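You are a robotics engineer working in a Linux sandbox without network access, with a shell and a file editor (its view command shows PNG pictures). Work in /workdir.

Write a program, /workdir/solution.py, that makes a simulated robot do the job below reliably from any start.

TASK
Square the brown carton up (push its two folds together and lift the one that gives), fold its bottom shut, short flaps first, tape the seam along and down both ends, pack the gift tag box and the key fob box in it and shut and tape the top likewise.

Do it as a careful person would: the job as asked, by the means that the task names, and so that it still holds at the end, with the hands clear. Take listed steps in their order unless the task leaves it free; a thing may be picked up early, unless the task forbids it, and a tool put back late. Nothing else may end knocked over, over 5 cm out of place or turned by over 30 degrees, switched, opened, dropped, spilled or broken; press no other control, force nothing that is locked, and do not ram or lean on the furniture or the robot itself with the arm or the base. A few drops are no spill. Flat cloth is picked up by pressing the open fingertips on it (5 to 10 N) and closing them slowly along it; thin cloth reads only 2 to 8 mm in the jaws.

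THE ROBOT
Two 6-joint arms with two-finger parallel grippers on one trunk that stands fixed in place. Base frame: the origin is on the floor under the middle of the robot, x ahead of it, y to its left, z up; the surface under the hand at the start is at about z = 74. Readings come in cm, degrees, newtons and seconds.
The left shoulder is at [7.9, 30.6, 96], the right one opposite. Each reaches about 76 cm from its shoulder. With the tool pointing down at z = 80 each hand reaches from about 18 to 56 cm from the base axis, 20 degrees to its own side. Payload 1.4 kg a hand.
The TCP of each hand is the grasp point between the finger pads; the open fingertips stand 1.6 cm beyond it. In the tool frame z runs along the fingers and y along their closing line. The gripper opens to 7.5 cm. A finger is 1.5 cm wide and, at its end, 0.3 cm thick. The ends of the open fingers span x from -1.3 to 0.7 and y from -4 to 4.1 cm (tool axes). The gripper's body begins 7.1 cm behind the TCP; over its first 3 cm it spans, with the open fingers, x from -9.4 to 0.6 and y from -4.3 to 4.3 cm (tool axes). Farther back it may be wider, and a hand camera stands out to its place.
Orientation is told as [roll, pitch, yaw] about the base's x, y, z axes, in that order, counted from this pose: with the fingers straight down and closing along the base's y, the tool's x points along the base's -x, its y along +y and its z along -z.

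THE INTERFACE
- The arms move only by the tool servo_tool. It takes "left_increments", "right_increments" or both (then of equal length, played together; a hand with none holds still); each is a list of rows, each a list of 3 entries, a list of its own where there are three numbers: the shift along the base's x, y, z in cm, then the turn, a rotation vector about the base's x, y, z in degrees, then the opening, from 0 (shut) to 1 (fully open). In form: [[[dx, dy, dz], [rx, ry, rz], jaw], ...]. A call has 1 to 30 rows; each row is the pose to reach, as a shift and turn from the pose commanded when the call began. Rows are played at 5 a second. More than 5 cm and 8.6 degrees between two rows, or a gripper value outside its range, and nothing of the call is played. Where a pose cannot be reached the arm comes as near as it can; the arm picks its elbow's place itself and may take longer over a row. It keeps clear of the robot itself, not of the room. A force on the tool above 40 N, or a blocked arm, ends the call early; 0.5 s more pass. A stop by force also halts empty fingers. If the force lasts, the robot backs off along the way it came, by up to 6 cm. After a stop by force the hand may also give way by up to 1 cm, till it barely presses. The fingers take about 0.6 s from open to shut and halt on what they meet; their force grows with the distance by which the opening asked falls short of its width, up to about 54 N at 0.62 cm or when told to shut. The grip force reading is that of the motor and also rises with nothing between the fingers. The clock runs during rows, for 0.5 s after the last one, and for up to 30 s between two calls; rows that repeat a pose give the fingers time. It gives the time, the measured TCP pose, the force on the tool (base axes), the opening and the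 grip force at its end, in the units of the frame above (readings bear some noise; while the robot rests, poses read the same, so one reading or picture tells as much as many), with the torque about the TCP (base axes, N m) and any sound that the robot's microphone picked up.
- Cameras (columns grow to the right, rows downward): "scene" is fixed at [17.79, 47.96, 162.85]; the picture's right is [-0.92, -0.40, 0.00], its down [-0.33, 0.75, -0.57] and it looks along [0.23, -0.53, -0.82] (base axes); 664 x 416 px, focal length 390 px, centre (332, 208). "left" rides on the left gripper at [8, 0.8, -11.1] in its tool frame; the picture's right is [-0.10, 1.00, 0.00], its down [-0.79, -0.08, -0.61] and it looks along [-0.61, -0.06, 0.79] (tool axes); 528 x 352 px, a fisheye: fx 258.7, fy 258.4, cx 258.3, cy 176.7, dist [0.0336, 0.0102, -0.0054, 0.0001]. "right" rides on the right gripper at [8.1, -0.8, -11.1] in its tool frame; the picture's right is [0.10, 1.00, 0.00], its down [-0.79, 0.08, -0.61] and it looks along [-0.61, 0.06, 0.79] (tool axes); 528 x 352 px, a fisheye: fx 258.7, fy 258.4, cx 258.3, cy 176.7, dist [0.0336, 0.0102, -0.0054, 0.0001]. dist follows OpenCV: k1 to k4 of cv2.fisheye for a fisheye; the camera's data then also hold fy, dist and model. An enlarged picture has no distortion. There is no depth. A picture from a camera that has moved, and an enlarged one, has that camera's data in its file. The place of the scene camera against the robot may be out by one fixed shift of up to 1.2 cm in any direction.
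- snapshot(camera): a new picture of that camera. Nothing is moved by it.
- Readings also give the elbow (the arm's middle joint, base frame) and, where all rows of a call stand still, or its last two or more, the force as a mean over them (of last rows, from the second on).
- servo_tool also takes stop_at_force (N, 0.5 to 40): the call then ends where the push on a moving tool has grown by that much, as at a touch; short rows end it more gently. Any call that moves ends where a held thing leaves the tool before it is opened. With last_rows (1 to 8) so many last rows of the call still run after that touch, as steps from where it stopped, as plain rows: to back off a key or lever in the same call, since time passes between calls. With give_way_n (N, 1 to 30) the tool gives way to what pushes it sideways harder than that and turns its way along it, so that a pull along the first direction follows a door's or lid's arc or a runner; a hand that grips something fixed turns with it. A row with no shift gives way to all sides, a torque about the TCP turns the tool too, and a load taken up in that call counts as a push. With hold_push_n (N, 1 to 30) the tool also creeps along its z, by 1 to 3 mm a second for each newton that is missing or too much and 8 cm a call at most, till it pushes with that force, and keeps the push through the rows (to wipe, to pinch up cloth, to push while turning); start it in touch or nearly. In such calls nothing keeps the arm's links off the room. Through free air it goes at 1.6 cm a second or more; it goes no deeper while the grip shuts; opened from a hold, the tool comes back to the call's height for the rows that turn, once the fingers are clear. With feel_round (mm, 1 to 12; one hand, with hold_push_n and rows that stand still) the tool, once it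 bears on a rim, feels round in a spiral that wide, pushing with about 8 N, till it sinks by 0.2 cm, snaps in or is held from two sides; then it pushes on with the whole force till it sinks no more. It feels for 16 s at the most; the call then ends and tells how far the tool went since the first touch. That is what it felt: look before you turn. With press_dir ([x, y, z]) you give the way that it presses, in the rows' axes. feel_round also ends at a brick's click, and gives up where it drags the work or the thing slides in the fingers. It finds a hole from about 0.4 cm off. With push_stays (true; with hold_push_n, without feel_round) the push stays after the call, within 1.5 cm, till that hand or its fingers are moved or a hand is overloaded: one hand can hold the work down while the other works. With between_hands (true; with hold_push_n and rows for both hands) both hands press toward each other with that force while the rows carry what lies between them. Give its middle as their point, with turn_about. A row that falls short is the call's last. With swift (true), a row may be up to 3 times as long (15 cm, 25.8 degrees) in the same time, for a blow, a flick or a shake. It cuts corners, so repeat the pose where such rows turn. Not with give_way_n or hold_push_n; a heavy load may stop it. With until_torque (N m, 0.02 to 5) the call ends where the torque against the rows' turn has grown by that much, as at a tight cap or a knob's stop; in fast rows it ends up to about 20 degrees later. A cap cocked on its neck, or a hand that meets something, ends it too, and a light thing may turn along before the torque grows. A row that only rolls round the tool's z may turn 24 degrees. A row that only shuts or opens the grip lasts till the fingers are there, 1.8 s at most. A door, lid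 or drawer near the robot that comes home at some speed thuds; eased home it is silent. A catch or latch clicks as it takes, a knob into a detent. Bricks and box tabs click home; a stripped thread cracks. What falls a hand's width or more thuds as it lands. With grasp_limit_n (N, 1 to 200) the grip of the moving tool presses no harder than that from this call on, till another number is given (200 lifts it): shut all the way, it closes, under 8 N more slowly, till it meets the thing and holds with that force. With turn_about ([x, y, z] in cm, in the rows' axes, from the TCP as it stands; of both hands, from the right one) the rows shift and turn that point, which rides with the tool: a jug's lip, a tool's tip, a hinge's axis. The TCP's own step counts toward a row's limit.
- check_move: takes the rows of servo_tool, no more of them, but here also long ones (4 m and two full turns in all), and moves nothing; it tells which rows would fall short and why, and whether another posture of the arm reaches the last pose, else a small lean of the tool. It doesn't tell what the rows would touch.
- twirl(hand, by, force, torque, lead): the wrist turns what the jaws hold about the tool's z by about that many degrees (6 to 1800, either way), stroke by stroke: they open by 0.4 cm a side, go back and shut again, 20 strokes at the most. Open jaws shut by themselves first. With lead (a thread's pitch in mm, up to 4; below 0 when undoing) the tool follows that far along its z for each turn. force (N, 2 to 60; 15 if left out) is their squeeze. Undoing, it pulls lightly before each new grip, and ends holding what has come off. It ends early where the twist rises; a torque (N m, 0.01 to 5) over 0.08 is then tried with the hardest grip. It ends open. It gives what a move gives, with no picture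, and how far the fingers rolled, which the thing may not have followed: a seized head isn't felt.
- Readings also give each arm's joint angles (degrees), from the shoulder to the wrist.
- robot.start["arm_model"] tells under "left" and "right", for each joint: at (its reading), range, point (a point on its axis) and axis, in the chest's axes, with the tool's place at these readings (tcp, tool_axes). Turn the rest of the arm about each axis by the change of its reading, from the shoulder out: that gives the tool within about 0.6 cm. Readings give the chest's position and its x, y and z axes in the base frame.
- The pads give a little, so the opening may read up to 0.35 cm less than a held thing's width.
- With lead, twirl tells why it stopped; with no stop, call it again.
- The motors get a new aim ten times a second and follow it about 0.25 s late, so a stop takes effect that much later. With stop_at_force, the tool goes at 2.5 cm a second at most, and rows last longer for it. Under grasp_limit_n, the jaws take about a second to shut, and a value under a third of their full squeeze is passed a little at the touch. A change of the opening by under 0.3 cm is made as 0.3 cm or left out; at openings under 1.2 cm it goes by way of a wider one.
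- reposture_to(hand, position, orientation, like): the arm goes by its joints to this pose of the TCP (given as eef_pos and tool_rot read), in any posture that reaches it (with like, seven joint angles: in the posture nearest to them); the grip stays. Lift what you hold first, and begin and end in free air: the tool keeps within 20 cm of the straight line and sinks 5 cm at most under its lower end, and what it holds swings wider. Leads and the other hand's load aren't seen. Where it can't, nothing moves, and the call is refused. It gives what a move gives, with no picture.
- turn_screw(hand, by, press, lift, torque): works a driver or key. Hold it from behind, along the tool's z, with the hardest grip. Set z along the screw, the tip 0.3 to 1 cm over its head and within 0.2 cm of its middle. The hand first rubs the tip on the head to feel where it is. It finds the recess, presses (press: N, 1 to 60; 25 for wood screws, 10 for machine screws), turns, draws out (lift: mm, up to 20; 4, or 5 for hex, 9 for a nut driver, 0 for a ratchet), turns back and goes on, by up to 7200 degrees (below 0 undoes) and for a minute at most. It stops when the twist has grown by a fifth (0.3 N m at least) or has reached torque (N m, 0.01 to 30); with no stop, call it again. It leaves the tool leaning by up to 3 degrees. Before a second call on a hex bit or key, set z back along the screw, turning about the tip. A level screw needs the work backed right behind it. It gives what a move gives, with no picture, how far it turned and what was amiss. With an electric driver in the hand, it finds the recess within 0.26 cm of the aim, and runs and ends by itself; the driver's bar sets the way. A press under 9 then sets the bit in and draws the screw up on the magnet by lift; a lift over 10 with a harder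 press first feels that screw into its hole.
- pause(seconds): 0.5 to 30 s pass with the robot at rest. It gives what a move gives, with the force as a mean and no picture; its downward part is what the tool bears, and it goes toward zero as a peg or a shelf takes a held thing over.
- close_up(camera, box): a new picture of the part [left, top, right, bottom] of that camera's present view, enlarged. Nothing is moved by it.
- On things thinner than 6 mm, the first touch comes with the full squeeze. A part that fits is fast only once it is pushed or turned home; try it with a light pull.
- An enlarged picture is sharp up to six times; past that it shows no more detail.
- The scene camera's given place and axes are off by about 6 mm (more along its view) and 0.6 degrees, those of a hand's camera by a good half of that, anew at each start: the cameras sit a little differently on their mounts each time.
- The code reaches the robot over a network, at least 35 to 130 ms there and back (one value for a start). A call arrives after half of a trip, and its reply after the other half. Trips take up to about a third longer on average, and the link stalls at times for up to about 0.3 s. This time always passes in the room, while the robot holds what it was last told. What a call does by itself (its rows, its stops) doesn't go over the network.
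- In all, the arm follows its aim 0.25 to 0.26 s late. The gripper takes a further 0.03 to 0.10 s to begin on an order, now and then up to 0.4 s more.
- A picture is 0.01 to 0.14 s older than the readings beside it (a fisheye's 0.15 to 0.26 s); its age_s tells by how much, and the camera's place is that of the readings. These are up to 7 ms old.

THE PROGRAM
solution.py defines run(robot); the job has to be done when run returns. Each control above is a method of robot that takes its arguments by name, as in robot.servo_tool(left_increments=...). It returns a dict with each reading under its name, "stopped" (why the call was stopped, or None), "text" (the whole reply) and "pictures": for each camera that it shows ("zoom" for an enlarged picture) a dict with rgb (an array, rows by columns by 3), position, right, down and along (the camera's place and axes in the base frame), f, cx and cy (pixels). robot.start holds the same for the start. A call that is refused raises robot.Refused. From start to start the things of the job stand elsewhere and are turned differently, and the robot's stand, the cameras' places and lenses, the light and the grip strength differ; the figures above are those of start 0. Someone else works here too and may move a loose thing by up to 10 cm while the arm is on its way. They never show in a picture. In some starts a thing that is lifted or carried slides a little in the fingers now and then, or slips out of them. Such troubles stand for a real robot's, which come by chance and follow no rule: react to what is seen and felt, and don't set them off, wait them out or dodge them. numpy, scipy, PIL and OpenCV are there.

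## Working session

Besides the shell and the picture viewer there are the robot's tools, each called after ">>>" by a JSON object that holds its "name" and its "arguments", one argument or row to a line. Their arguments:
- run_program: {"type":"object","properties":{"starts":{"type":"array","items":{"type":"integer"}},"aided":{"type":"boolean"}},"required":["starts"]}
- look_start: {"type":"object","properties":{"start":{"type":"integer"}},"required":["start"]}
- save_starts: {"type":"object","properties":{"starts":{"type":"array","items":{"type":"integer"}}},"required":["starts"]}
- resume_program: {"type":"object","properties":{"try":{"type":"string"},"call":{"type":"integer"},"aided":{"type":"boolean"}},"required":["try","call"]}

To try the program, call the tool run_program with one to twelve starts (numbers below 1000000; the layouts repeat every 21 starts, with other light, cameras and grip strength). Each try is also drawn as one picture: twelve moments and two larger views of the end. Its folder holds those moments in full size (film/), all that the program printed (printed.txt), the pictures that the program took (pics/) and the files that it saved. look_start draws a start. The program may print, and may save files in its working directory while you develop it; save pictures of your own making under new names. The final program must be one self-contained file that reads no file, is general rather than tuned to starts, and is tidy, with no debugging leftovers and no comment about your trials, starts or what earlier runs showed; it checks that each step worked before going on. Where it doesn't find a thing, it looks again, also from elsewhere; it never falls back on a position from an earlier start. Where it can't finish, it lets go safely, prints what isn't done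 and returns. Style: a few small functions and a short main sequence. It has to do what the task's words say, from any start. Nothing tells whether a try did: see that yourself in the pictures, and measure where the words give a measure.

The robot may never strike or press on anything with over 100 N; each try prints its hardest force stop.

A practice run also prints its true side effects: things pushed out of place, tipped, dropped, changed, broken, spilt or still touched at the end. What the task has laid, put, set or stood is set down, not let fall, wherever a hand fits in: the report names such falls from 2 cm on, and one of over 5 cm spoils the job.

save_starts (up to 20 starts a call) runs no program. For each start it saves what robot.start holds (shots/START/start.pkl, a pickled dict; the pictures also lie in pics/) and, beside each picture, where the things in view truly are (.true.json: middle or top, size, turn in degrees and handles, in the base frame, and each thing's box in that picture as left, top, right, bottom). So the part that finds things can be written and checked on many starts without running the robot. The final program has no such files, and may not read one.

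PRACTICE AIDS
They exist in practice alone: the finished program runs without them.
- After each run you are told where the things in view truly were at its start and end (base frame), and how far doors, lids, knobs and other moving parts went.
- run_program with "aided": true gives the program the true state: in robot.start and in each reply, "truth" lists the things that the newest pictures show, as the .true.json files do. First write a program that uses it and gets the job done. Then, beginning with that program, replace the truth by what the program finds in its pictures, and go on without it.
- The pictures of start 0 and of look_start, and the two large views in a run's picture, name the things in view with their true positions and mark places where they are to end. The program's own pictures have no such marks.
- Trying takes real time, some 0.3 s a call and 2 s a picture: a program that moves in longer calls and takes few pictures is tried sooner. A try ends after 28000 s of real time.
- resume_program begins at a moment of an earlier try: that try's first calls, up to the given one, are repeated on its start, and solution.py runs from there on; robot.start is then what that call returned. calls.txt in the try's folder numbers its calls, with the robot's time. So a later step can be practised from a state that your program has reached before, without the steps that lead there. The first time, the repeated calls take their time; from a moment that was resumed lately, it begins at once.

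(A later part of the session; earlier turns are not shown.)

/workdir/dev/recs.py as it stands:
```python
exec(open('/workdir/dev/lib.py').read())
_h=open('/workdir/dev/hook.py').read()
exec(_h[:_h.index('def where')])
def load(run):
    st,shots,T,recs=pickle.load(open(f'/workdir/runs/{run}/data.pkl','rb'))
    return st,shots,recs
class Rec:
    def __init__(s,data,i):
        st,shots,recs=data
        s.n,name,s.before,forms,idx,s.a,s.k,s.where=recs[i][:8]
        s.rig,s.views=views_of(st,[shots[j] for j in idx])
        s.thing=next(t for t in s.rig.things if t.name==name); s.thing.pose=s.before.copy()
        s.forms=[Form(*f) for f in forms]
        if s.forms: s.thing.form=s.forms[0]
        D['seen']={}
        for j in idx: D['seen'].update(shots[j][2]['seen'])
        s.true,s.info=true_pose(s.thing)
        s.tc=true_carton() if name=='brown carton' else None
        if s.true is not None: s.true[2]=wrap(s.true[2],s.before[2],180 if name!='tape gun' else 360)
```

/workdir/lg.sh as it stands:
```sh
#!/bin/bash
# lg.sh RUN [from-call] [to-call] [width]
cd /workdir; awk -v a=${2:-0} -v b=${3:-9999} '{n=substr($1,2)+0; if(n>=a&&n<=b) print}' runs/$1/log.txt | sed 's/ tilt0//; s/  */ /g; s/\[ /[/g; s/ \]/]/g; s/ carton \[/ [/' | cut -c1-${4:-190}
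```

```bash
cd /workdir && ./lg.sh 130_start33 420 480 | cut -c1-190; echo; ./lg.sh 130_start63 325 380 | cut -c1-190
```

```text
[424 812s] confirm<take #43 72/1.00 d0.1 fob [60.4 21.3 168.5] err [-0.1 -0.1 0.5] z77.0
[432 827s] relocate<stage #44 75/1.00 d0.2 fob [43.2 20.9 180.1] err [0. -0.2 0.1] z77.0
[435 830s] confirm<take #45 76/1.00 d0.1 fob [43.1 20.9 0.] err [-0.1 -0.2 0.] z77.0
[438 840s] STOP lower_in<pack stopped in row 10 (left hand): the held thing left the tool; the commanded pose is now the measured one
[438 840s] Trouble: stopped in row 10 (left hand): the held thing left the tool; the commanded pose is now the measured one
[448 850s] find<pack #46 308/0.86 d0.1 st93,-2,1,-1 [42.4 -1.7 90.9] err [-0.2 -0.2 0.2] z79.2 th87 FB90 RB92 BB90 LB90
[451 853s] find<stage #47 48/1.00 d7.3 fob [34.9 16. 3.] err [0.1 -0. -1.] z77.0
[454 858s] find<stage #48 108/1.00 d0.1 fob [34.9 15.9 4.5] err [0.1 -0.1 0.5] z77.0
[459 866s] NOT FOUND confirm<take #49 41/0.76 d0.0 fob [34.9 15.9 4.5] err [0.1 -0.1 0.5] z77.0
[459 866s] Trouble: the key fob box may have been moved
[464 872s] find<relocate #50 75/1.00 d0.0 fob [34.9 15.9 4.3] err [0.1 -0.1 0.3] z77.0
[469 880s] NOT FOUND confirm<take #51 3/0.10 d0.0 fob [34.9 15.9 4.3] err [0.1 -0.1 0.3] z77.0
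[477 895s] NOT FOUND relocate<stage #52 48/0.91 d0.0 fob [43. 21. 0.] err [0.1 0. 0.] z77.0
[480 898s] find<relocate #53 72/1.00 d0.3 fob [42.8 20.8 -0.1] err [-0.1 -0.2 -0.1] z77.0

[325 581s] run_tape<tape_shut heard: rip, rip, rip
[326 588s] run_tape<tape_shut heard: rip, rip, rip, rip, rip
[327 590s] run_tape<tape_shut heard: rip
[327 590s] roller [10.1 0.5 1.1] push [-0.2 -0.5 -6.4] axis [0.5 0.8] slope 44 slack 36 [44.5 -2.1 -17.7] z86.6 th
[329 596s] run_tape l miss[-0.5 0.3 -0.4] [44.5 -2.1 -17.7] z86.6 th87 FB90 RB95 BB90 LB95
[330 603s] roller [13. -0.1 -1.7] push [-0.7 -1. -0.7] axis [0. -0.] slope 44 slack 32 [44.5 -2.1 -17.7] z86.6 th
[331 605s] run_tape<tape_shut heard: rip
[331 605s] roller [11.6 0.5 -1.5] push [-6.9 -1. -1.] axis [1.4 0.1] slope 43 slack 32 [44.5 -2.1 -17.7] z86.6 th
[332 607s] run_tape<tape_shut heard: rip
[332 607s] roller [11.7 0.1 -3.8] push [-7.4 -1.3 -1.5] axis [1.3 -0.6] slope 43 slack 27 [44.6 -2.1 -17.6] z86.6 th
[333 608s] roller [11.7 0. -4.6] push [-6.9 -0.8 -1.] axis [1.1 -0.4] slope 43 slack 26 [44.6 -2.1 -17.6] z86.6 th
[334 610s] roller [14.8 -0. -5.1] push [1.1 1.4 1.4] axis [-0. 0.1] slope 44 slack 27 [44.6 -2.1 -17.6] z86.6 th
[335 614s] run_tape l miss[-0.1 -0. 0.3] [44.5 -2.1 -17.5] z86.6 th87 FB90 RB95 BB90 LB95
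[337 620s] run_tape<tape_shut heard: snap
[337 620s] roller [20.4 -0.1 4.1] push [-0. 0.9 0.6] axis [-0.1 -0.6] slope 75 slack 36 [44.5 -2.1 -17.5] z86.6 th
[339 630s] STOP put_down<lay_back stopped in row 14 (right hand): the held thing left the tool; the commanded pose is now the measured one
[339 630s] Trouble: stopped in row 14 (right hand): the held thing left the tool; the commanded pose is now the measured one
[346 637s] find<is_ready #30 99/0.94 d2.6 gun [45.7 -46.7 -101.2] err [-0. -0.7 -0.2] z76.9 U
[352 645s] find<tape_shut #31 267/0.71 d0.5 st88,90,89,98 [44.7 -2.5 161.7] err [0.2 -0.3 -0.8] z86.6 th87 FB90 RB95 BB90 LB95
[352 645s] ===== packing the boxes
[358 654s] confirm<centre #32 224/0.73 d0.7 st90,90,90,98 [45.2 -1.9 161.9] err [0.6 0.2 -0.6] z86.6 th87 FB90 BB90 LB95
[359 661s] centre l miss[-0. -0.1 -0.2] r miss[0.1 0.1 0.2] [45.4 -2.1 -0.5] z86.6 th87 FB90 BB90 LB95
[365 667s] find<turn_to #33 299/0.73 d0.2 st88,87,86,98 [45.4 -2. 179.1] err [0. 0.1 -0.4] z86.6 th87 FB90 RB95 BB90 LB95
[371 675s] confirm<tumble #34 271/0.79 d0.6 st90,87,86,98 [45.4 -2.5 179.2] err [0. -0.4 -0.4] z86.6 th87 FB90 BB90 LB95
[372 678s] tumble l miss[-0. -0.2 0.6] r miss[-0.1 0.2 0.5] [45.7 -2. -0.9] z86.6 th87 FB90 BB90 LB95
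[373 684s] tumble l miss[-0.1 -0. -0.1] r miss[-0.1 0.1 -0.2] [43.6 -2. -1.2] z87.0 tilt3 th87 FB90 BB90 LB94
[374 687s] tumble l miss[-0.1 -0.1 -0.2] r miss[-0. -0. -0.1] [43.6 -2.1 -2.2] z85.4 tilt3 th87 FB90 BB90 LB94
[375 688s] tumble l miss[-0.1 -0.1 -0.] r miss[0. 0.2 -0.1] [43.6 -2.1 -2.2] z85.4 tilt3 th87 FB90 BB90 LB94
```

```bash
cd /workdir && cat dev/ends.py; python3 dev/ends.py 130_start33 130_start57 130_start52 130_start54 130_start48 130_start61 130_start63
```

```text
"""ends.py RUN ... : rectified end walls and top of the taped carton -> tmp/m.png"""
exec(open('/workdir/dev/recs.py').read())
rows=[]
def patch(v,o,a,b,wa,wb,s=12):
    i,j=np.meshgrid(np.arange(int(wa*s))/s,np.arange(int(wb*s))/s)
    px=v.project(o+i[...,None]*a+j[...,None]*b)
    im=cv2.remap(v.rgb,np.float32(px[...,0]),np.float32(px[...,1]),cv2.INTER_LINEAR)
    return np.uint8(np.clip(im*150/max(np.median(im[...,0]),1),0,255))
for run in sys.argv[1:]:
    data=load(run); row=[]
    for i,rec in enumerate(data[2]):
        if rec[1]!='brown carton' or not (rec[7].startswith('find<tape_shut') or rec[7].startswith('find<turn_to') and rec[3][-1][0]=='on end'): continue
        r=Rec(data,i)
        if not recognise(r.thing,r.views,r.forms,*r.a,**r.k): continue
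        if r.thing.form.stance=='on end':
            F=Frame(r.thing.pose); S=r.thing.solids(); w=max((s for s in S[::3]),key=lambda s:s.centre[2])
            a,b=w.axes[:,0],w.axes[:,1]
            if b[0]<0: b=-b
            im=patch(r.views[-1],w.centre+Z*.18-a*8-b*5.7,a,b,16,11); tag='far'
        elif rec[7].startswith('find<tape_shut'):
            C=seam(r.thing); v=max(r.views,key=lambda v:-(v.local(C(12.35,0,-5))-v.local(C(11.35,0,-5)))@unit(v.local(C(11.35,0,-5))))
            im=patch(v,C(11.35,-8,.65),C.V,-Z,16,11); tag='near'
        else: continue
        for k in range(0,10,2): cv2.line(im,(0,12+k*12),(25,12+k*12),(255,255,255),1)
        cv2.putText(im,f"{run[:3]}/{run[-2:]} {r.n} {tag}",(30,125),0,.45,(255,255,0),1); row.append(im)
    rows+=row
W=9; rows+=[rows[0]*0]*(-len(rows)%W)
cv2.imwrite('/workdir/tmp/m.png',np.vstack([np.hstack(rows[i:i+W]) for i in range(0,len(rows),W)])[...,::-1])
```

View /workdir/tmp/m.png

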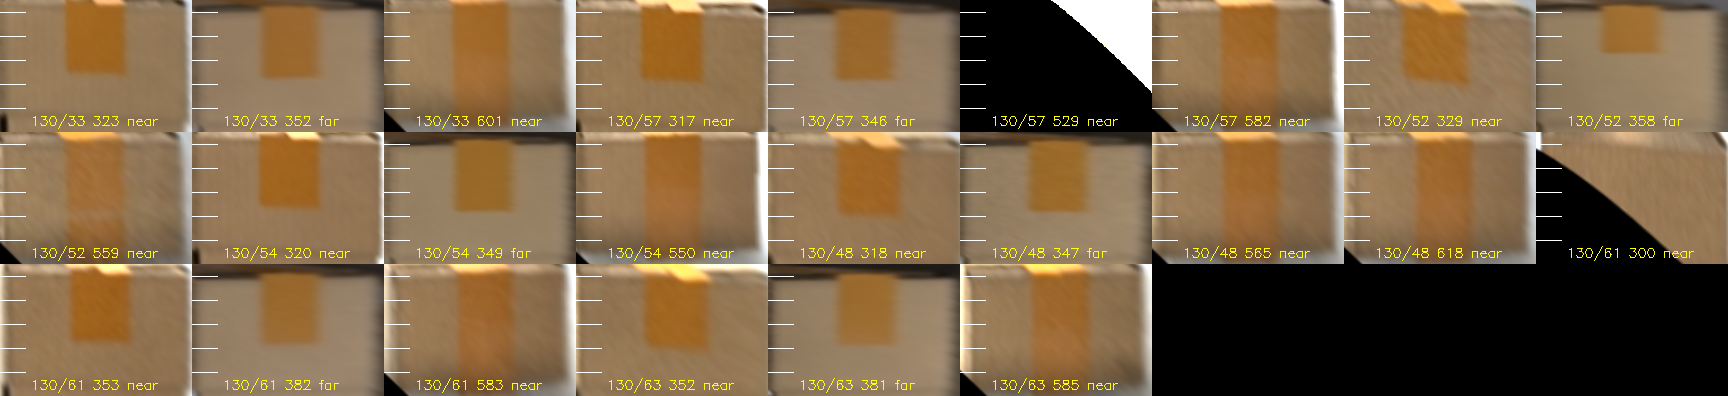

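```bash
cd /workdir && ./lg.sh 130_start33 476 500 | cut -c1-190; cat prog/c_see.py
```

```text
[477 895s] NOT FOUND relocate<stage #52 48/0.91 d0.0 fob [43. 21. 0.] err [0.1 0. 0.] z77.0
[480 898s] find<relocate #53 72/1.00 d0.3 fob [42.8 20.8 -0.1] err [-0.1 -0.2 -0.1] z77.0
[483 901s] confirm<take #54 75/1.00 d0.2 fob [42.7 20.9 -0.1] err [-0.2 -0.1 -0.1] z77.0
[486 912s] lower_in l miss[0.1 0. 0.4] [42.6 -1.5 90.6] z79.2 th87 FB90 BB90 LB90
[487 918s] lower_in l miss[-0.1 0.2 -0.] [42.6 -1.5 90.6] z79.2 th87 FB90 BB90 LB90
[489 924s] lower_in l miss[0.1 -0.1 -0.2] [42.6 -1.5 90.6] z79.2 th87 FB90 BB90 LB90
[495 929s] find<pack #55 294/0.92 d0.1 st92,-2,1,-1 [42.4 -1.6 90.9] err [-0.2 -0.1 0.3] z79.2 th87 FB90 BB90 LB90
[495 929s] ===== folding the top shut


# ---------------------------------------------------------------- seeing

LENS, PICTURE = np.array([[260, 0, 400], [0, 260, 260], [0, 0, 1.0]]), (800, 360)
CAMERA, SIGHT = vec(8, 0, -11.1), vec(-sin(16), 0, cos(16))  # in the tool frame; the sight line clears the fingers

Colour = namedtuple("Colour", "hue span faint full tint")  # faint and full are saturations; the tint marks edges
COLOURS = {"brown": Colour(32, 11, .2, .27, X - Z), "green": Colour(155, 42, .22, .36, Y - X),
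           "red": Colour(-8, 22, .2, .55, X - Y), "blue": Colour(215, 12, .36, .46, Z - X)}
ERROR_SIZES = np.repeat([.7, 2.5, .3, .25, .4], 3)
Edges = namedtuple("Edges", "view weights pixels normals sizes sought")
Fit = namedtuple("Fit", "count share overlap pose form")


def camera_axes(picture):
    return from_rotvec(to_rotvec(np.column_stack([picture[axis] for axis in ("right", "down", "along")])))


def sample(image, pixels, order=1):
    return map_coordinates(image, [pixels[..., 1], pixels[..., 0]], order=order)


def cover(outlines):
    mask = np.zeros(PICTURE[::-1], np.uint8)
    for pixels in outlines:
        cv2.fillConvexPoly(mask, cv2.convexHull(np.int32(pixels * 8)), 1, shift=3)
    return mask


def colour_cast(rgb, free):
    """The logarithm of the colour that the nearly grey pixels have."""
    plain, cast = np.log(rgb[(free > 0) & (rgb.max(2) < 250) & (rgb.min(2) > 50)][::9]), np.zeros(3)
    for spread in (.5, .25, .15):
        grey = plain[np.ptp(plain - cast, axis=1) < spread]
        cast = grey.mean(0) if len(grey) > 200 else cast
    return cast - cast.mean()


def pale_card(rgb):
    """Daylight makes card look nearly grey, but it stays a little yellower than grey things."""
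    red, green, blue = cv2.split(cv2.GaussianBlur(rgb, (0, 0), 1.5))
    yellower = 1 - (.56 * red + .44 * blue) / np.maximum(green, 1)
    return np.where((green > 120) & (red > blue) & (yellower < .06), np.clip(yellower / .012 - 1, -1, 1), -1)


def evidence(rgb, colour):
    """How much each pixel speaks for the colour, from -1 to 1; all but brown things carry pale labels."""
    hue, saturation, _ = cv2.split(cv2.cvtColor(rgb, cv2.COLOR_RGB2HSV))
    depth = np.clip((saturation - colour.faint) / (colour.full - colour.faint), -1, 1)
    own = np.where(np.abs(wrap(hue - colour.hue)) < colour.span, depth, -1)
    if colour is COLOURS["brown"]:
        return np.maximum(own, pale_card(rgb))
    patches = cv2.findContours(np.uint8(own > .1), cv2.RETR_EXTERNAL, cv2.CHAIN_APPROX_SIMPLE)[0]
    return np.maximum(own, np.where(cover(patches), .3, -1))


class View:
    """A hand camera's picture with the lens's bending taken out and the robot's own parts blanked."""

    def __init__(self, arm, picture):
        self.arm, self.q = arm, arm.read()
        lens = np.array([[picture["f"], 0, picture["cx"] - .5], [0, picture["fy"], picture["cy"] - .5], [0, 0, 1]])
        maps = cv2.fisheye.initUndistortRectifyMap(lens, vec(*picture["dist"]), np.eye(3), LENS, PICTURE, cv2.CV_32F)
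        rgb = cv2.remap(cv2.GaussianBlur(np.float32(picture["rgb"]), (0, 0), .6), *maps, cv2.INTER_LINEAR)
        (p, R), (centres, radii) = arm.pose(), arm.other.spheres(arm.other.joints()[None], arm.other.jaw)
        parts = [p + part @ R.T for part in hand_parts(arm.gap() / OPENING)[:2]]
        parts += [centre + Solid.CUBE * (radius + 1.5) for centre, radius in zip(centres[0], radii)]
        blank = cover(self.project(part) for part in parts if self.local(part)[:, 2].min() > 1) | (rgb.max(2) < 4)
        self.free = 1 - cv2.dilate(blank, np.ones((11, 11)))
        arm.casts.append(colour_cast(rgb, self.free))
        self.rgb = np.float32(rgb / np.exp(np.median(arm.casts, axis=0)))
        self.evidence = {name: evidence(self.rgb, colour) * self.free for name, colour in COLOURS.items()}
        self.tint = {name: self.rgb @ np.float32(colour.tint) for name, colour in COLOURS.items()}

    def local(self, points, errors=None):
        errors = self.arm.errors if errors is None else errors
        (p, R, _, _), (place, axes) = forward(self.arm.base(errors), self.q + errors[:6]), self.arm.mount
        return (points - p - R @ (place + errors[9:12])) @ (R @ from_rotvec(errors[12:]) @ axes)

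    def project(self, points, errors=None):
        seen = self.local(points, errors) @ LENS.T
        return seen[..., :2] / np.maximum(seen[..., 2:], 1)


def shown(thing, pose=None, form=None):
    return thing.solids(pose, form)[thing.coloured]


def corners_of(solids):
    return np.vstack([solid.corners() for solid in solids])


def outline(view, solids):
    """Points along the silhouette, as weights of the corners, with their pixels and outward normals."""
    corners = corners_of(solids)
    pixels, picks, local = view.project(corners), np.eye(len(corners)), view.local(corners)
    hulls, weights, normals, first = [], [], [], 0
    for solid in solids:
        own = first + np.arange(len(solid.corners()))
        first += len(own)
        if solid.half[2] < CARD:  # a card's cut edges are dark: only its nearer face shows its colour
            own = min(own[::2], own[1::2], key=lambda face: length(local[face].mean(0)))
        hulls.append(own[cv2.convexHull(np.float32(pixels[own]), returnPoints=False)[:, 0]])
        for a, b in zip(hulls[-1], np.roll(hulls[-1], -1)):
            count = min(int(length(pixels[b] - pixels[a]) / 5 + .5), 30)
            shares = (np.arange(count)[:, None] + .5) / max(count, 1)
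            weights.append(picks[a] * (1 - shares) + picks[b] * shares)
            normals.append(np.tile(unit(pixels[b] - pixels[a])[::-1] * vec(1, -1), (count, 1)))
    weights, normals = np.vstack(weights), np.vstack(normals)
    body, pixels = cover(pixels[hull] for hull in hulls), view.project(weights @ corners)
    outside = np.max([sample(body, pixels + normals * reach, 0) for reach in (3, 7)], axis=0)
    seen = sample(view.free, pixels, 0) * sample(body, pixels - 3 * normals, 0) > outside
    return weights[seen], pixels[seen], normals[seen]


def match(view, colour, solids, window):
    """Where the picture has the colour's edge, within a window across the silhouette that widens nearby."""
    weights, pixels, normals = outline(view, solids)
    sizes = np.clip(30 / view.local(weights @ corners_of(solids))[:, 2], 1, 2)
    steps = np.arange(-2 * window - 3, 2 * window + 3.1, .5)

    def across(image, shift, order=1):
        return sample(image, pixels[:, None] + normals[:, None] * (steps + shift)[:, None], order)
    tint = view.tint[colour]
    drop = across(tint, -1.5) - across(tint, 1.5)
    likely = drop * (across(tint, 3) < .6 * across(tint, -3)) * (across(view.evidence[colour], -3, 0) > 0)
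    likely *= across(view.free, 3, 0) * (np.abs(steps) <= window * sizes[:, None])
    peak = likely.max(1, keepdims=True)
    crest = np.maximum(drop - .6 * peak, 1e-9) * (np.abs(steps - steps[likely.argmax(1), None]) < 3)
    pixels, found = pixels + normals * (crest @ steps / crest.sum(1))[:, None], peak[:, 0] > 4
    return Edges(view, weights[found], pixels[found], normals[found], sizes[found], len(pixels))


def misfit(edges, corners, errors=None):
    return ((edges.view.project(edges.weights @ corners, errors) - edges.pixels) * edges.normals).sum(1) / edges.sizes


def overlap(views, colour, solids):
    """How many pixels within the silhouette have the colour, less those that haven't."""
    return sum((view.evidence[colour] * cover(view.project(s.corners()) for s in solids)).sum() for view in views)


def rough_poses(thing, form, views, spans):
    """The likeliest poses on a grid about the believed one: those where most of the thing has its colour."""
    def colourfulness(poses):
        points = inner @ rot(Z, -poses[:, 2]) + (poses * vec(1, 1, 0))[:, None]
        return sum(sample(view.evidence[thing.colour], view.project(points), 0).sum(1) for view in views)
    solids, spans = shown(thing, NONE, form), np.minimum(spans, 180)
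    inner = np.vstack([s.centre + (s.corners() - s.centre) * share for s in solids for share in (.8, .4)])
    inner = inner[np.random.default_rng(0).permutation(len(inner))[:64]]
    grid = [np.arange(-(span // step), span // step + 1) * step for span, step in zip(spans, (1.2, 1.2, 7))]
    offsets = np.array(list(product(*grid)))
    poses = thing.pose + offsets
    score = np.concatenate([colourfulness(part) for part in np.array_split(poses, len(grid[0]))]) - length(offsets / spans)
    for _ in range(4):
        best = poses[score.argmax()]
        yield best
        score[length((poses - best) / vec(4, 4, 25)) < 1] = -np.inf


def refine(thing, form, views, start):
    """Fits the pose, and how the form is bent, to the edges in the pictures."""
    def misfits(x):
        corners = corners_of(shown(thing, x[:3], form.bent(x[3:])))
        return np.concatenate([misfit(e, corners) for e in edges])

    def residuals(x):
        tamed = np.arctan(misfits(x) * 2 / window) * window / 2
        return np.r_[tamed * 3 / np.sqrt(len(tamed) + 15), (x - prior) / sizes]
    x = prior = np.r_[start, 0, 0, 0, 0]
    sizes = vec(1, 1, 3, 1, 1, 1, 1)
    for window in (16, 10, 6, 4):
        edges = [match(view, thing.colour, shown(thing, x[:3], form.bent(x[3:])), window) for view in views]
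        x = least_squares(residuals, x, x_scale=sizes, max_nfev=6).x
    count, pose, form = (np.abs(misfits(x)) < 2.5).sum(), x[:3], form.bent(x[3:])
    share = count / max(sum(e.sought for e in edges), 1)
    return Fit(count, share, overlap(views, thing.colour, shown(thing, pose, form)), pose, form)


def worth(fit):
    return fit.overlap * (1 + fit.share)


def best_fit(thing, form, views, spans):
    fits = [refine(thing, form, views, thing.pose)]
    for pose in rough_poses(thing, form, views, spans):
        if not any(near(pose, fit.pose, 2, 8, thing.period) and fit.share > .5 for fit in fits):
            fits.append(refine(thing, form, views, pose))
        if max(fits, key=worth).share > .7:
            break
    return max(fits, key=worth)


def recognise(thing, views, forms=(), spans=(11, 11, 35)):
    """Updates the thing's pose, and which of the forms it has, and tells whether the pictures show it."""
    fit = max((best_fit(thing, form, views, spans) for form in forms or [thing.form]), key=worth)
    found = fit.count >= 15 and fit.share >= .45 and fit.overlap > 0
    if found:
        thing.pose, thing.form = fit.pose, fit.form
    return found


def viewpoints(arm, thing):
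    """Free postures from which the hand's camera has the thing above the fingers."""
    target, goals = thing.middle(), []
    distances = (38, 46) if target[2] > TABLE + 6 else (27, 35, 45)
    for azimuth, steep, distance, roll in product(range(-120, 121, 15), (10, 25, 40, 55), distances, (-30, 0, 30)):
        R = aim(azimuth, steep - 16, roll)
        goals.append(Goal(target - R @ (SIGHT * distance + CAMERA), R, 1.0))
    options = [(inverse(arm.base(), goal.p, goal.R), goal) for goal in goals]
    options = [(q, goal) for q, goal in options if margin(q) > 8 and q[2] > 55]
    free = arm.clearance(np.array([q for q, _ in options]), 1.0) > 4.5 if options else []
    return [option for option, ok in zip(options, free) if ok]


def survey(arm, thing):
    """Pictures of the thing: from the nearest place, then from postures that differ as much as they can."""
    taken = []
    while options := viewpoints(arm, thing):
        q, goal = (max(options, key=lambda option: length(option[0] - taken).min()) if taken else
                   min(options, key=lambda option: length(option[0] - arm.joints())))
        taken.append(q)
        arm.travel(goal)
        yield arm.look()


def find(thing, arms, forms=(), spans=(11, 11, 35)):
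    """Looks for the thing about its believed place; if it isn't there, looks again, more widely and from elsewhere."""
    surveys, views, found = [survey(arm, thing) for arm in arms], [], False
    for wider in (1, 1.4, 1.8, 1.8):
        pose, views = thing.pose, views[-len(arms):] + [view for pictures in surveys for view in islice(pictures, 1)]
        if views and recognise(thing, views, forms, vec(*spans) * wider):
            found = True
            if near(thing.pose, pose, 5, 30):
                break
    check(found, f"the {thing.name} isn't to be seen")
    return views


def confirm(thing, arms):
    """Looks from where the hands are, just before they touch the thing, as it may have been moved, and tells
    where it seems to be. This close view is overruled where better ones have since found it in the same place."""
    pose, form, doubted = thing.pose, thing.form, thing.doubted
    found = recognise(thing, [arm.look() for arm in arms])
    seen, thing.pose, thing.form = thing.pose, pose, form
    if found and near(seen, pose, 2.1, 11):
        return seen
    thing.doubted = pose
    check(near(doubted, pose, 1.5, 5), f"the {thing.name} may have been moved")
    return pose


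def calibrate(rig, count):
    """Fits the errors of both arms and their cameras, and the flat carton's pose, to many pictures of it."""
    def residuals(x):
        corners, errors = corners_of(shown(carton, x[:3])), dict(zip(rig.arms, x[3:].reshape(2, -1)))
        return np.concatenate([misfit(e, corners, errors[e.view.arm]) * .4 for e in edges] + [x[3:] / sizes[3:]])
    carton, views, sizes = rig.carton, [], np.r_[1, 1, 2, ERROR_SIZES, ERROR_SIZES]
    for arm in rig.arms:
        arm.other.travel(arm.other.home)
        views += [arm.other.look(), *islice(survey(arm, carton), count)]
    poses = [next(rough_poses(carton, FLAT, [view], (11, 11, 21))) for view in views]
    for window in (20, 16, 8, 4, 3):
        edges = [match(view, carton.colour, shown(carton, pose), window) for view, pose in zip(views, poses)]
        x = least_squares(residuals, np.r_[carton.pose, rig.left.errors, rig.right.errors], loss="soft_l1",
                          f_scale=window / 10, x_scale=sizes, max_nfev=8).x
        carton.pose, (rig.left.errors, rig.right.errors) = x[:3], x[3:].reshape(2, -1)
        poses = [carton.pose] * len(views)
    return (np.abs(residuals(x)[:-30]) < .6).sum() / max(sum(e.sought for e in edges), 1)
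```

```bash
cd /workdir && ./lg.sh 130_start52 280 330 | cut -c1-170; echo; ./lg.sh 130_start48 525 620 | cut -c1-170
```

```text
[282 505s] confirm<shut_flaps #24 197/0.71 d0.3 st90,61,48,98 [44.9 -1.9 160.4] err [0.5 0.3 -0.6] z86.6 th87 FB42 RB96 BB46 LB96
[283 512s] shut_flaps l miss[-0.8 0. -0.5] [44.4 -1.7 -19.] z86.6 th87 FB90 RB96 BB90 BT3 LB96
[286 514s] find<shut_flaps #25 129/0.91 d0.2 st88,91,91,98 [44.5 -1.9 160.9] err [0.1 -0.1 -0.] z86.6 th87 FB90 RB96 BB90 BT3 LB96
[289 520s] confirm<take #26 90/0.87 d1.3 gun [46.5 -47.7 -100.2] err [-0.3 -0.9 1.8] z76.9 U
[297 535s] seat 0.96 (array([9. , 0.7, 1.7]), array([-0.5, -0.7, 1.6]))
[298 540s] run_tape<tape_shut heard: rip
[298 540s] roller [-12.8 0.2 -4.3] push [6.1 -0.3 -0.4] axis [0.6 -0.1] slope 87 slack 23 [44.4 -1.7 -19.] z86.6 th
[299 544s] run_tape<tape_shut heard: rip
[299 544s] roller [-11.9 0.1 0.8] push [0.8 -0.5 -1.1] axis [-0.5 -0.1] slope 88 slack 23 [44.4 -1.7 -19.] z86.6 th
[300 549s] run_tape<tape_shut heard: rip
[300 549s] roller [-10.3 0.5 0.7] push [0.1 -0.2 -5.4] axis [0.3 1.] slope 88 slack 25 [44.4 -1.7 -19.] z86.6 th
[301 551s] run_tape<tape_shut heard: rip
[301 551s] roller [-8.2 0.5 0.7] push [0.6 -0.3 -5.3] axis [0.7 0.8] slope 87 slack 34 [44.4 -1.7 -19.] z86.6 th
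[302 556s] run_tape l miss[0. 0. -0.2] [44.4 -1.7 -19.] z86.6 th87 FB90 RB96 BB90 LB96
[304 565s] run_tape<tape_shut heard: rip, rip, rip, rip
[305 572s] run_tape<tape_shut heard: rip, rip, rip, rip
[306 574s] run_tape<tape_shut heard: rip, rip
[306 574s] roller [10.5 0.3 1.1] push [-1. -1. -6.9] axis [0. 0.6] slope 45 slack 38 [44.3 -1.8 -19.1] z86.6 th
[308 581s] run_tape l miss[-0.4 0.2 -0.6] [44.3 -1.8 -19.1] z86.6 th87 FB90 RB96 BB90 LB96
[309 587s] roller [13. 0.1 -1.8] push [-0.9 -1.1 -1.] axis [0.1 -0.3] slope 44 slack 34 [44.3 -1.8 -19.1] z86.6 th
[310 590s] run_tape<tape_shut heard: rip
[310 590s] roller [11.1 1. -1.3] push [-7.2 -2.1 -1.8] axis [2.1 0.3] slope 42 slack 34 [44.3 -1.8 -19.1] z86.6 th
[311 592s] run_tape<tape_shut heard: rip
[311 592s] roller [11.1 0.5 -3.4] push [-8. -2.7 -2.8] axis [2.3 -0.8] slope 42 slack 29 [44.4 -1.8 -19.] z86.6 th
[312 593s] run_tape<tape_shut heard: rip
[312 593s] roller [11.1 0.4 -4.6] push [-7.7 -2.1 -2.4] axis [2. -0.9] slope 42 slack 27 [44.4 -1.8 -19.] z86.6 th
[313 596s] roller [15. 0.1 -5.] push [-0.3 -0.4 -0.5] axis [-0.2 -0.1] slope 44 slack 29 [44.4 -1.8 -19.] z86.6 th
[314 599s] run_tape l miss[-0.1 0. -0.3] [44.4 -1.8 -19.] z86.6 th87 FB90 RB96 BB90 LB96
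[316 606s] run_tape<tape_shut heard: snap
[316 606s] roller [20.3 -0.1 4.1] push [0.1 0.6 0.3] axis [-0.1 -0.5] slope 75 slack 37 [44.4 -1.8 -19.] z86.6 th
[323 623s] find<is_ready #27 85/0.89 d0.4 gun [46.1 -47.8 -99.4] err [-0.5 -1. 1.6] z76.9 U
[329 632s] find<tape_shut #28 320/0.84 d0.4 st88,90,89,98 [44.5 -2.3 162.4] err [0.2 -0.4 1.4] z86.6 th87 FB90 RB96 BB90 LB96
[329 632s] ===== packing the boxes

[525 952s] confirm<take #54 106/0.94 d0.1 gun [46.8 -47.2 -101.3] err [-0.2 -0.9 -0.3] z76.9 U
[533 968s] seat 0.91 (array([9.2, 1. , 2.4]), array([-0.2, -0.6, 2.4]))
[534 972s] run_tape<tape_shut heard: rip
[534 972s] roller [-12.3 -0. -4.3] push [5.9 0.5 0.3] axis [-0.4 -0.2] slope 87 slack 25 [44.6 -3.6 160.7] z79.2 th
[535 977s] run_tape<tape_shut heard: rip, rip
[535 977s] roller [-11.9 -0.1 0.6] push [1.3 0.3 -0.2] axis [-0.4 -0.3] slope 87 slack 25 [44.6 -3.6 160.7] z79.2 th
[536 982s] run_tape<tape_shut heard: rip
[536 982s] roller [-9.7 0.5 1.] push [-0. -0.5 -6.2] axis [0.5 0.8] slope 88 slack 29 [44.6 -3.6 160.7] z79.2 th
[537 983s] run_tape<tape_shut heard: rip
[537 983s] roller [-8.5 0.3 1.] push [0.5 0.2 -5.5] axis [0.7 0.4] slope 86 slack 37 [44.6 -3.6 160.7] z79.2 th
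[538 989s] run_tape l miss[0. -0.1 -0.1] [44.6 -3.6 160.7] z79.2 th89 FB90 FT90 RT95 BB90 BT90 LB90 LT90
[540 997s] run_tape<tape_shut heard: rip, rip, rip, rip
[541 1004s] run_tape<tape_shut heard: rip, rip, rip, rip
[542 1006s] run_tape<tape_shut heard: rip
[542 1006s] roller [10.2 0.4 1.3] push [-0.9 -1. -7.1] axis [0.5 0.4] slope 44 slack 28 [44.6 -3.6 160.7] z79.2 th
[544 1012s] run_tape l miss[-0.3 0.2 -0.3] [44.6 -3.6 160.7] z79.2 th89 FB90 FT90 RT95 BB90 BT90 LB90 LT90
[545 1018s] roller [13. -0.4 -1.5] push [-0.4 -0.1 -0.6] axis [-0.1 -0.8] slope 44 slack 26 [44.6 -3.6 160.7] z79.2 th
[546 1021s] run_tape<tape_shut heard: rip
[546 1021s] roller [11.6 0.3 -1.2] push [-7.7 -1.4 -2.1] axis [1.4 -0.5] slope 43 slack 25 [44.6 -3.6 160.7] z79.2 th
[547 1023s] run_tape<tape_shut heard: rip
[547 1023s] roller [11.6 -0.1 -3.4] push [-8. -1.6 -2.4] axis [1.1 -1.1] slope 43 slack 22 [44.6 -3.6 160.7] z79.2 th
[548 1024s] run_tape<tape_shut heard: rip, snap, rip
[548 1024s] roller [11.7 -0.2 -4.8] push [-7.6 -1.1 -2.] axis [1.1 -1.] slope 43 slack 20 [44.6 -3.6 160.7] z79.2 th
[549 1026s] roller [14.9 -0.1 -5.] push [0.7 0.9 0.6] axis [-0.1 -0.4] slope 44 slack 22 [44.6 -3.6 160.7] z79.2 th
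[550 1030s] run_tape l miss[-0. 0. -0.7] [44.6 -3.6 160.7] z79.2 th89 FB90 FT90 RT95 BB90 BT90 LB90 LT90
[552 1037s] run_tape<tape_shut heard: snap
[552 1037s] roller [20.5 -0.3 4.] push [0.2 1.1 1.1] axis [-0. -0.4] slope 75 slack 29 [44.6 -3.6 160.6] z79.2 th
[559 1053s] find<is_ready #55 85/0.91 d0.2 gun [46.6 -47.4 -101.3] err [-0.3 -0.9 -0.3] z76.9 U
[565 1061s] find<tape_shut #56 346/0.88 d0.1 st91,89,88,98 [44.7 -3.9 159.7] err [0.1 -0.3 -0.9] z79.2 th89 FB90 FT90 RT95 BB90 BT90 LB90 LT90
[571 1069s] confirm<shut_flaps #57 235/0.87 d0.3 st92,89,91,98 [45. -3.8 159.8] err [0.3 -0.1 -0.9] z79.2 th89 FB90 FT90 RB92 RT95 BB90 BT90 LB90 LT90
[572 1076s] shut_flaps l miss[-1.7 0.6 -0.2] [44.6 -3.7 160.8] z79.2 th89 FB90 FT90 RB91 RT95 BB90 BT90 LB90 LT90
[575 1078s] find<shut_flaps #58 153/0.92 d0.2 st91,90,91,98 [44.8 -4.1 159.7] err [0.1 -0.5 -1.1] z79.2 th89 FB90 FT90 RB91 RT95 BB90 BT90 LB90 LT90
[578 1083s] confirm<take #59 105/0.93 d0.1 gun [46.7 -47.4 -101.4] err [-0.2 -0.9 -0.4] z76.9 U
[586 1098s] seat 0.93 (array([9.1, 0.9, 2.4]), array([-0.3, -0.6, 2.3]))
[587 1103s] run_tape<tape_shut heard: rip
[587 1103s] roller [-12.2 -0.1 -4.2] push [5.9 0.4 0.1] axis [-0.4 -0.2] slope 87 slack 25 [44.6 -3.7 160.8] z79.2 th
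[588 1108s] run_tape<tape_shut heard: rip, rip
[588 1108s] roller [-11.8 -0.1 0.8] push [1. -0.4 -1.] axis [-0.1 -0.3] slope 88 slack 25 [44.6 -3.7 160.8] z79.2 th
[589 1112s] run_tape<tape_shut heard: rip
[589 1112s] roller [-9.6 0.4 0.9] push [-0. -0.3 -5.8] axis [0.2 0.9] slope 88 slack 29 [44.6 -3.7 160.8] z79.2 th
[590 1114s] roller [-8.6 0.2 1.] push [0.6 0.3 -5.3] axis [0.6 0.4] slope 86 slack 37 [44.6 -3.7 160.8] z79.2 th
[591 1120s] run_tape l miss[-0.1 -0.2 -0.2] [44.6 -3.7 160.8] z79.2 th89 FB90 FT90 RB91 RT95 BB90 BT90 LB90 LT90
[593 1128s] run_tape<tape_shut heard: rip, rip, rip, rip
[594 1135s] run_tape<tape_shut heard: rip, rip, rip, rip
[595 1137s] run_tape<tape_shut heard: rip
[595 1137s] roller [9.9 0.4 1.3] push [0.9 0.7 -5.2] axis [0.5 0.4] slope 44 slack 28 [44.6 -3.7 160.8] z79.2 th
[597 1144s] run_tape l miss[-0.4 0.1 -0.3] [44.6 -3.7 160.8] z79.2 th89 FB90 FT90 RB91 RT95 BB90 BT90 LB90 LT90
[598 1150s] roller [13. -0.3 -1.5] push [-0.2 0.1 -0.3] axis [-0.1 -0.8] slope 44 slack 25 [44.6 -3.7 160.8] z79.2 th
[599 1152s] run_tape<tape_shut heard: rip
[599 1152s] roller [11.5 0.4 -1.3] push [-6.9 -0.8 -0.9] axis [1.2 0.1] slope 43 slack 25 [44.6 -3.7 160.8] z79.2 th
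[600 1154s] run_tape<tape_shut heard: rip
[600 1154s] roller [11.6 -0.1 -3.5] push [-6.8 -0.3 -1.] axis [1. -1.] slope 43 slack 21 [44.6 -3.7 160.8] z79.2 th
[601 1155s] roller [11.6 -0.1 -4.7] push [-6.9 -0.2 -1.3] axis [1.1 -1.2] slope 43 slack 20 [44.6 -3.7 160.8] z79.2 th
[602 1157s] run_tape<tape_shut heard: snap, rip
[602 1157s] roller [14.8 -0.1 -5.] push [2.2 2.5 2.3] axis [-0.4 -0.1] slope 44 slack 22 [44.7 -3.7 160.9] z79.2 th
[603 1161s] run_tape l miss[-0.2 -0.1 -0.6] [44.7 -3.7 160.9] z79.2 th89 FB90 FT90 RB91 RT95 BB90 BT90 LB90 LT90
[605 1168s] run_tape<tape_shut heard: snap
[605 1168s] roller [20.5 -0.2 4.] push [0.2 1. 1.] axis [-0.1 -0.4] slope 75 slack 29 [44.7 -3.7 160.8] z79.2 th
[612 1184s] find<is_ready #60 84/0.89 d0.2 gun [46.5 -47.5 -101.3] err [-0.3 -0.9 -0.3] z76.9 U
[618 1192s] find<tape_shut #61 354/0.88 d0.2 st91,89,88,98 [44.7 -3.9 159.7] err [0. -0.3 -1.1] z79.2 th89 FB90 FT90 RT95 BB90 BT90 LB90 LT90
```

```bash
cd /workdir && cat prog/a_model.py
```

```text
"""Squares up a flat carton, shuts and tapes its bottom, packs two boxes in it, shuts and tapes its top.

Lengths are in cm, angles in degrees and forces in N, in the robot's base frame. Things are found by
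fitting their outlines to the pictures of the two hand cameras. The joints are soft, so a push is
made by commanding the joint deflection that goes with it, and it is felt the same way.
"""
from collections import namedtuple
from contextlib import contextmanager, suppress
from functools import cached_property
from itertools import islice, product

import cv2
import numpy as np
from scipy.ndimage import map_coordinates
from scipy.optimize import least_squares
from scipy.spatial.distance import cdist
from scipy.spatial.transform import Rotation

X, Y, Z = np.eye(3)
NONE = np.zeros(3)
DOWN = np.diag([-1.0, 1.0, -1.0])
TABLE = 74.0


class Failed(Exception):
    """A step didn't work out."""


def check(condition, trouble):
    if not condition:
        raise Failed(trouble)


# ---------------------------------------------------------------- geometry

def vec(*values):
    return np.array(values, float)


def length(v):
    return np.linalg.norm(v, axis=-1)


def unit(v):
    return v / max(length(v), 1e-9)


def sin(degrees):
    return np.sin(np.radians(degrees))


def cos(degrees):
    return np.cos(np.radians(degrees))


def bearing(v):
    return np.degrees(np.arctan2(v[1], v[0]))


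def wrap(angle, near=0.0, period=360):
    return near + (angle - near + period / 2) % period - period / 2


def rot(axis, degrees):
    """Rotation about a unit axis; an array of angles gives a stack of matrices."""
    a = np.asarray(degrees, float)[..., None, None]
    K = np.array([[0, -axis[2], axis[1]], [axis[2], 0, -axis[0]], [-axis[1], axis[0], 0]])
    return np.eye(3) + sin(a) * K + (1 - cos(a)) * (K @ K)


def to_rotvec(R):
    return Rotation.from_matrix(R).as_rotvec(degrees=True)


def from_rotvec(v):
    return Rotation.from_rotvec(v, degrees=True).as_matrix()


def aim(azimuth, tilt, roll=0.0):
    """Tool axes: tilted from straight down toward an azimuth, then rolled about the fingers."""
    return rot(Z, azimuth) @ rot(Y, -tilt) @ DOWN @ rot(Z, roll)


class Frame:
    """A level frame at a pose (x, y, azimuth) and a height over the table; U is at the azimuth, V left of it."""

    def __init__(self, pose, height=0.0):
        self.origin, self.azimuth, self.axes = vec(*pose[:2], TABLE + height), pose[2], rot(Z, pose[2])
        self.U, self.V = self.axes.T[:2]

    def __call__(self, u, v, z):
        return self.origin + self.axes @ vec(u, v, z)

    def of(self, point):
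        return (point - self.origin) @ self.axes


def between(start, end):
    """Poses along the straight way from one to the other."""
    return np.linspace(start, end, int(length((vec(*end) - start) / vec(3, 3, 10))) + 2)


def near(pose, goal, distance, angle, period=180):
    return length(pose[:2] - goal[:2]) < distance and abs(wrap(pose[2] - goal[2], period=period)) < angle


class Solid(namedtuple("Solid", "centre axes half round", defaults=[False])):
    """A cuboid, or a disc about its third axis."""
    CUBE = np.array(list(product((-1, 1), repeat=3)))
    DISC = np.array([(cos(a), sin(a), z) for a in range(0, 360, 20) for z in (-1, 1)])

    def moved(self, R, shift):
        return self._replace(centre=R @ self.centre + shift, axes=R @ self.axes)

    def corners(self):
        return self.centre + ((self.DISC if self.round else self.CUBE) * self.half) @ self.axes.T

    def surface(self):
        grid = np.array(list(product(*(np.linspace(-1, 1, int(half / 2) + 2) for half in self.half))))
        return self.corners() if self.round else self.centre + (grid * self.half) @ self.axes.T

    def distance(self, points):
        local = np.abs((points - self.centre) @ self.axes)
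        if self.round:
            local[..., :2] = np.hypot(local[..., :1], local[..., 1:2]) * vec(1, 0)
        out = local - self.half
        return length(np.maximum(out, 0)) + np.minimum(out.max(-1), 0)


def block(low, high):
    return Solid((vec(*low) + high) / 2, np.eye(3), (vec(*high) - low) / 2)


# ---------------------------------------------------------------- the arms' build

LIMITS = np.array([[-148, 148], [-88, 118], [34, 175], [-88, 88], [-88, 88], [-118, 118]])
STIFFNESS = np.radians(vec(80, 80, 80, 10, 10, 10)) * 100  # N cm per degree
FRICTION = vec(50, 60, 50, 8, 8, 6)  # N cm
UPPER_ARM, FOREARM, WRIST, HAND = vec(0, 0, 26.4), vec(24.5, 0, 6), vec(7.4, 0, 0), vec(4.4, 0, 16.63)
TIP = vec(-0.3, 0, 1.6)
OPENING = 7.5


def forward(base, q):
    """Tool position and axes, and the points and axes of the six joints, for one or many postures."""
    q = np.moveaxis(q, -1, 0)
    swivel = rot(Z, q[0])
    upper, fore, wrist = (swivel @ rot(Y, a) for a in (q[1], q[1] + q[2] - 90, q[1] + q[2] + q[3] - 90))
    R = wrist @ rot(Z, -q[4]) @ rot(X, q[5]) @ rot(Y, 90)
    chain = base + np.cumsum([swivel @ NONE, swivel @ X * 2, upper @ UPPER_ARM, fore @ FOREARM, wrist @ WRIST,
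                              R @ NONE], axis=0)
    axes = [swivel @ Z, upper @ Y, upper @ Y, upper @ Y, -wrist @ Z, R @ Z]
    return chain[5] + R @ HAND, R, chain, np.array(axes)


def inverse(base, p, R):
    """Joint angles for a tool pose; beyond the arm's length the elbow comes out stretched, past its limit."""
    wrist = p - R @ HAND - base
    swivel = bearing(wrist)
    R, wrist = rot(Z, -swivel) @ R, rot(Z, -swivel) @ wrist
    sideways = -np.degrees(np.arcsin(np.clip(R[1, 2], -1, 1)))
    pitch = np.degrees(np.arctan2(-R[2, 2], R[0, 2]))
    roll = bearing(((rot(Y, pitch) @ rot(Z, -sideways)).T @ R[:, 1])[1:])
    x, _, z = wrist - rot(Y, pitch) @ WRIST - 2 * X
    a, b, d = length(UPPER_ARM), length(FOREARM), np.hypot(x, z)
    at_shoulder, at_elbow = np.degrees(np.arccos(np.clip([(a * a + d * d - b * b) / (2 * a * d),
                                                          (a * a + b * b - d * d) / (2 * a * b)], -1, 1)))
    lift, elbow = bearing((z, x)) - at_shoulder, 180 - at_elbow + bearing(FOREARM[::2])
    return vec(swivel, lift, elbow, wrap(pitch - lift - elbow + 90), sideways, roll)


def margin(q):
    return np.minimum(q - LIMITS[:, 0], LIMITS[:, 1] - q).min()


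def levers(base, q, point):
    """Joint torques per newton at a point that moves with the hand."""
    _, _, chain, axes = forward(base, q)
    return np.cross(axes, point - chain)


def hand_parts(jaw):
    """Surface points of the two fingers, the body, the motor and the camera, in the tool frame."""
    profile = [(1.6, -0.7, .25), (0.4, -1.7, .4), (-0.8, -2.8, .6), (-2, -3.8, 1), (-3.4, -5, 1.6),
               (-4.7, -7, 2.2), (-5.6, -9.5, 2.6)]
    finger = np.array([(x, jaw * OPENING / 2 + y, z) for z, back, thick in profile
                       for x in np.linspace(back, .65, int(1.8 - back / 2.5) + 1) for y in (0, thick)])
    body = [(x, y, z) for x in np.linspace(-9.5, .6, 5) for y in (-4.3, 0, 4.3) for z in (-7, -9.4)]
    motor = [(-4.4 + 3.5 * cos(a), 3.5 * sin(a), z) for a in range(0, 360, 60) for z in (-12, -16, -20)]
    camera = list(product((6.9, 10.1), (-1.9, 1.9), (-10.9, -14.1))) + [(x, 0, -12) for x in (1, 3, 5)]
    return [finger, finger * vec(1, -1, 1), np.array(body), np.array(motor), np.array(camera)]


# ---------------------------------------------------------------- the things

CARD = 0.35
HALF_LENGTH, HALF_WIDTH, HALF_HEIGHT, FLAP = 11.0, 7.5, 5.05, 7.6
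STANCES = {"standing": np.eye(3), "lying": np.column_stack([X, Z, -Y]), "on end": rot(Y, 90)}
ROLLER = vec(23.55, -3.35, 2.9)  # from the table under the middle of the tape gun's handle
ROOM = [block((-50, -200, 0), (200, 200, TABLE)), block((-15, -43, 0), (15, 43, 89)),
        block((-9, -3.5, 0), (-2, 3.5, 170)), block((69, -90, 0), (200, 60, 78)),
        block((74, -60, 0), (200, 20, 104))]


class Shape(namedtuple("Shape", "solids")):
    """A form that doesn't bend."""

    def bent(self, amounts):
        return self


class Form(namedtuple("Form", "stance shear far near short below", defaults=[0, 0, 0, 0])):
    """The carton's shape: its corner angle, and how far its two long flaps, its short flaps and the flaps
    of its other end are folded in. Its length lies at its azimuth."""

    def bent(self, amounts):
        """The form with its first four angles changed, each in units of how much it tends to vary."""
        play = 0 if self == FLAT else vec(10, 0, 0, 0) if self.stance == "lying" else vec(2, 10, 10, 10)
        return Form(self.stance, *(self[1:5] + play * amounts), self.below)

    @cached_property
    def solids(self):
        slant = vec(cos(self.shear), sin(self.shear), 0)
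        walls = [(-slant * HALF_WIDTH, X, HALF_LENGTH, HALF_HEIGHT, self.far),
                 (slant * HALF_WIDTH, -X, HALF_LENGTH, HALF_HEIGHT, self.near),
                 (X * HALF_LENGTH, slant, HALF_WIDTH, HALF_HEIGHT - CARD, self.short),
                 (-X * HALF_LENGTH, -slant, HALF_WIDTH, HALF_HEIGHT - CARD, self.short)]
        cards = []
        for middle, along, width, height, above in walls:
            inward = vec(-along[1], along[0], 0)
            middle = middle - inward * CARD / 2
            cards.append(Solid(middle, np.column_stack([along, Z, inward]), vec(width, height, CARD / 2)))
            for up, fold in ((Z, above), (-Z, self.below)):
                out, face = up * cos(fold) + inward * sin(fold), inward * cos(fold) - up * sin(fold)
                cards.append(Solid(middle + up * height + out * FLAP / 2, np.column_stack([along, out, face]),
                                   vec(width - .3, FLAP / 2, CARD / 2)))
        cards = [card.moved(STANCES[self.stance], 0) for card in cards]
        lowest = min(card.centre[2] - np.abs(card.axes[2]) @ card.half for card in cards)
        cards = [card.moved(np.eye(3), -Z * lowest) for card in cards]
        if self == FLAT:  # only its upper layer shows, and the tips of the long flaps under it
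            return cards[3:6] + cards[9:] + [card._replace(half=card.half - 2 * X) for card in cards[1:3]]
        return cards


FLAT = Form("lying", 2)


class Thing:
    """Something on the table: its colour, its shape and where it is believed to be."""
    coloured, doubted, period = slice(None), NONE, 180

    def __init__(self, name, colour, form, pose):
        self.name, self.colour, self.form, self.pose = name, colour, form, vec(*pose)

    def solids(self, pose=None, form=None):
        frame = Frame(self.pose if pose is None else pose)
        return [solid.moved(frame.axes, frame.origin) for solid in (form or self.form).solids]

    def middle(self):
        return np.mean([solid.centre for solid in self.solids()[self.coloured]], axis=0)


class Box(Thing):
    """A small box, with its length at its azimuth. Grasps are tool poses in its own frame."""
    weight, squeeze, jaw, skews = 2.4, 28, 1.0, (0, -14, 14)

    def __init__(self, name, colour, size, pose):
        self.width, self.height, self.balance = size[1], size[2], Z * size[2] / 2
        self.grasps = [(self.balance + Z * high - rot(Z, way) @ X * sin(tilt) * 2, aim(way, tilt))
                       for high in (1.5, size[2] / 2) for tilt in (30, 15, 45, 0, 60, -15, -30, -45) for way in (0, 180)]
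        super().__init__(name, colour, Shape([Solid(self.balance, np.eye(3), vec(*size) / 2 - .1)]), pose)


# The tape gun's handle, hub, roll, roller and side plate. When it lies overturned, the plate hides most of the hub.
UPRIGHT = Shape([block((-6, -1, 1.2), (7, 1, 4.6)), Solid(vec(13.05, 2.5, 5.2), np.eye(3), vec(3.8, 3.8, .3), True),
                 Solid(vec(13.05, 2.5, 2.9), np.eye(3), vec(5.45, 5.45, 2.4), True),
                 Solid(ROLLER, np.eye(3), vec(1.2, 1.2, 2.9), True), block((7, -4, 0), (23.5, 1, .5))])
OVERTURNED = Shape([solid.moved(rot(Y, -4) @ rot(X, 180), Z * 5)
                    for solid in (UPRIGHT.solids[0], block((10.6, 4.7, .3), (15.6, 6.2, .5)), *UPRIGHT.solids[2:])])


class Gun(Thing):
    """The tape gun as it lies, with its handle at its azimuth."""
    weight, squeeze, period, width, jaw, skews = 4.3, 200, 360, 2.2, .7, (0,)
    balance, coloured = vec(11, 1.2, 2.9), slice(2)

    @property
    def grasps(self):
        return [(vec(3 if self.form is UPRIGHT else -1, 0, 2.4), aim(way, tilt))
                for way, tilts in ((0, (30, 20, 40, 10, 50, 0)), (180, (0, -15, 15, 30))) for tilt in tilts]
```

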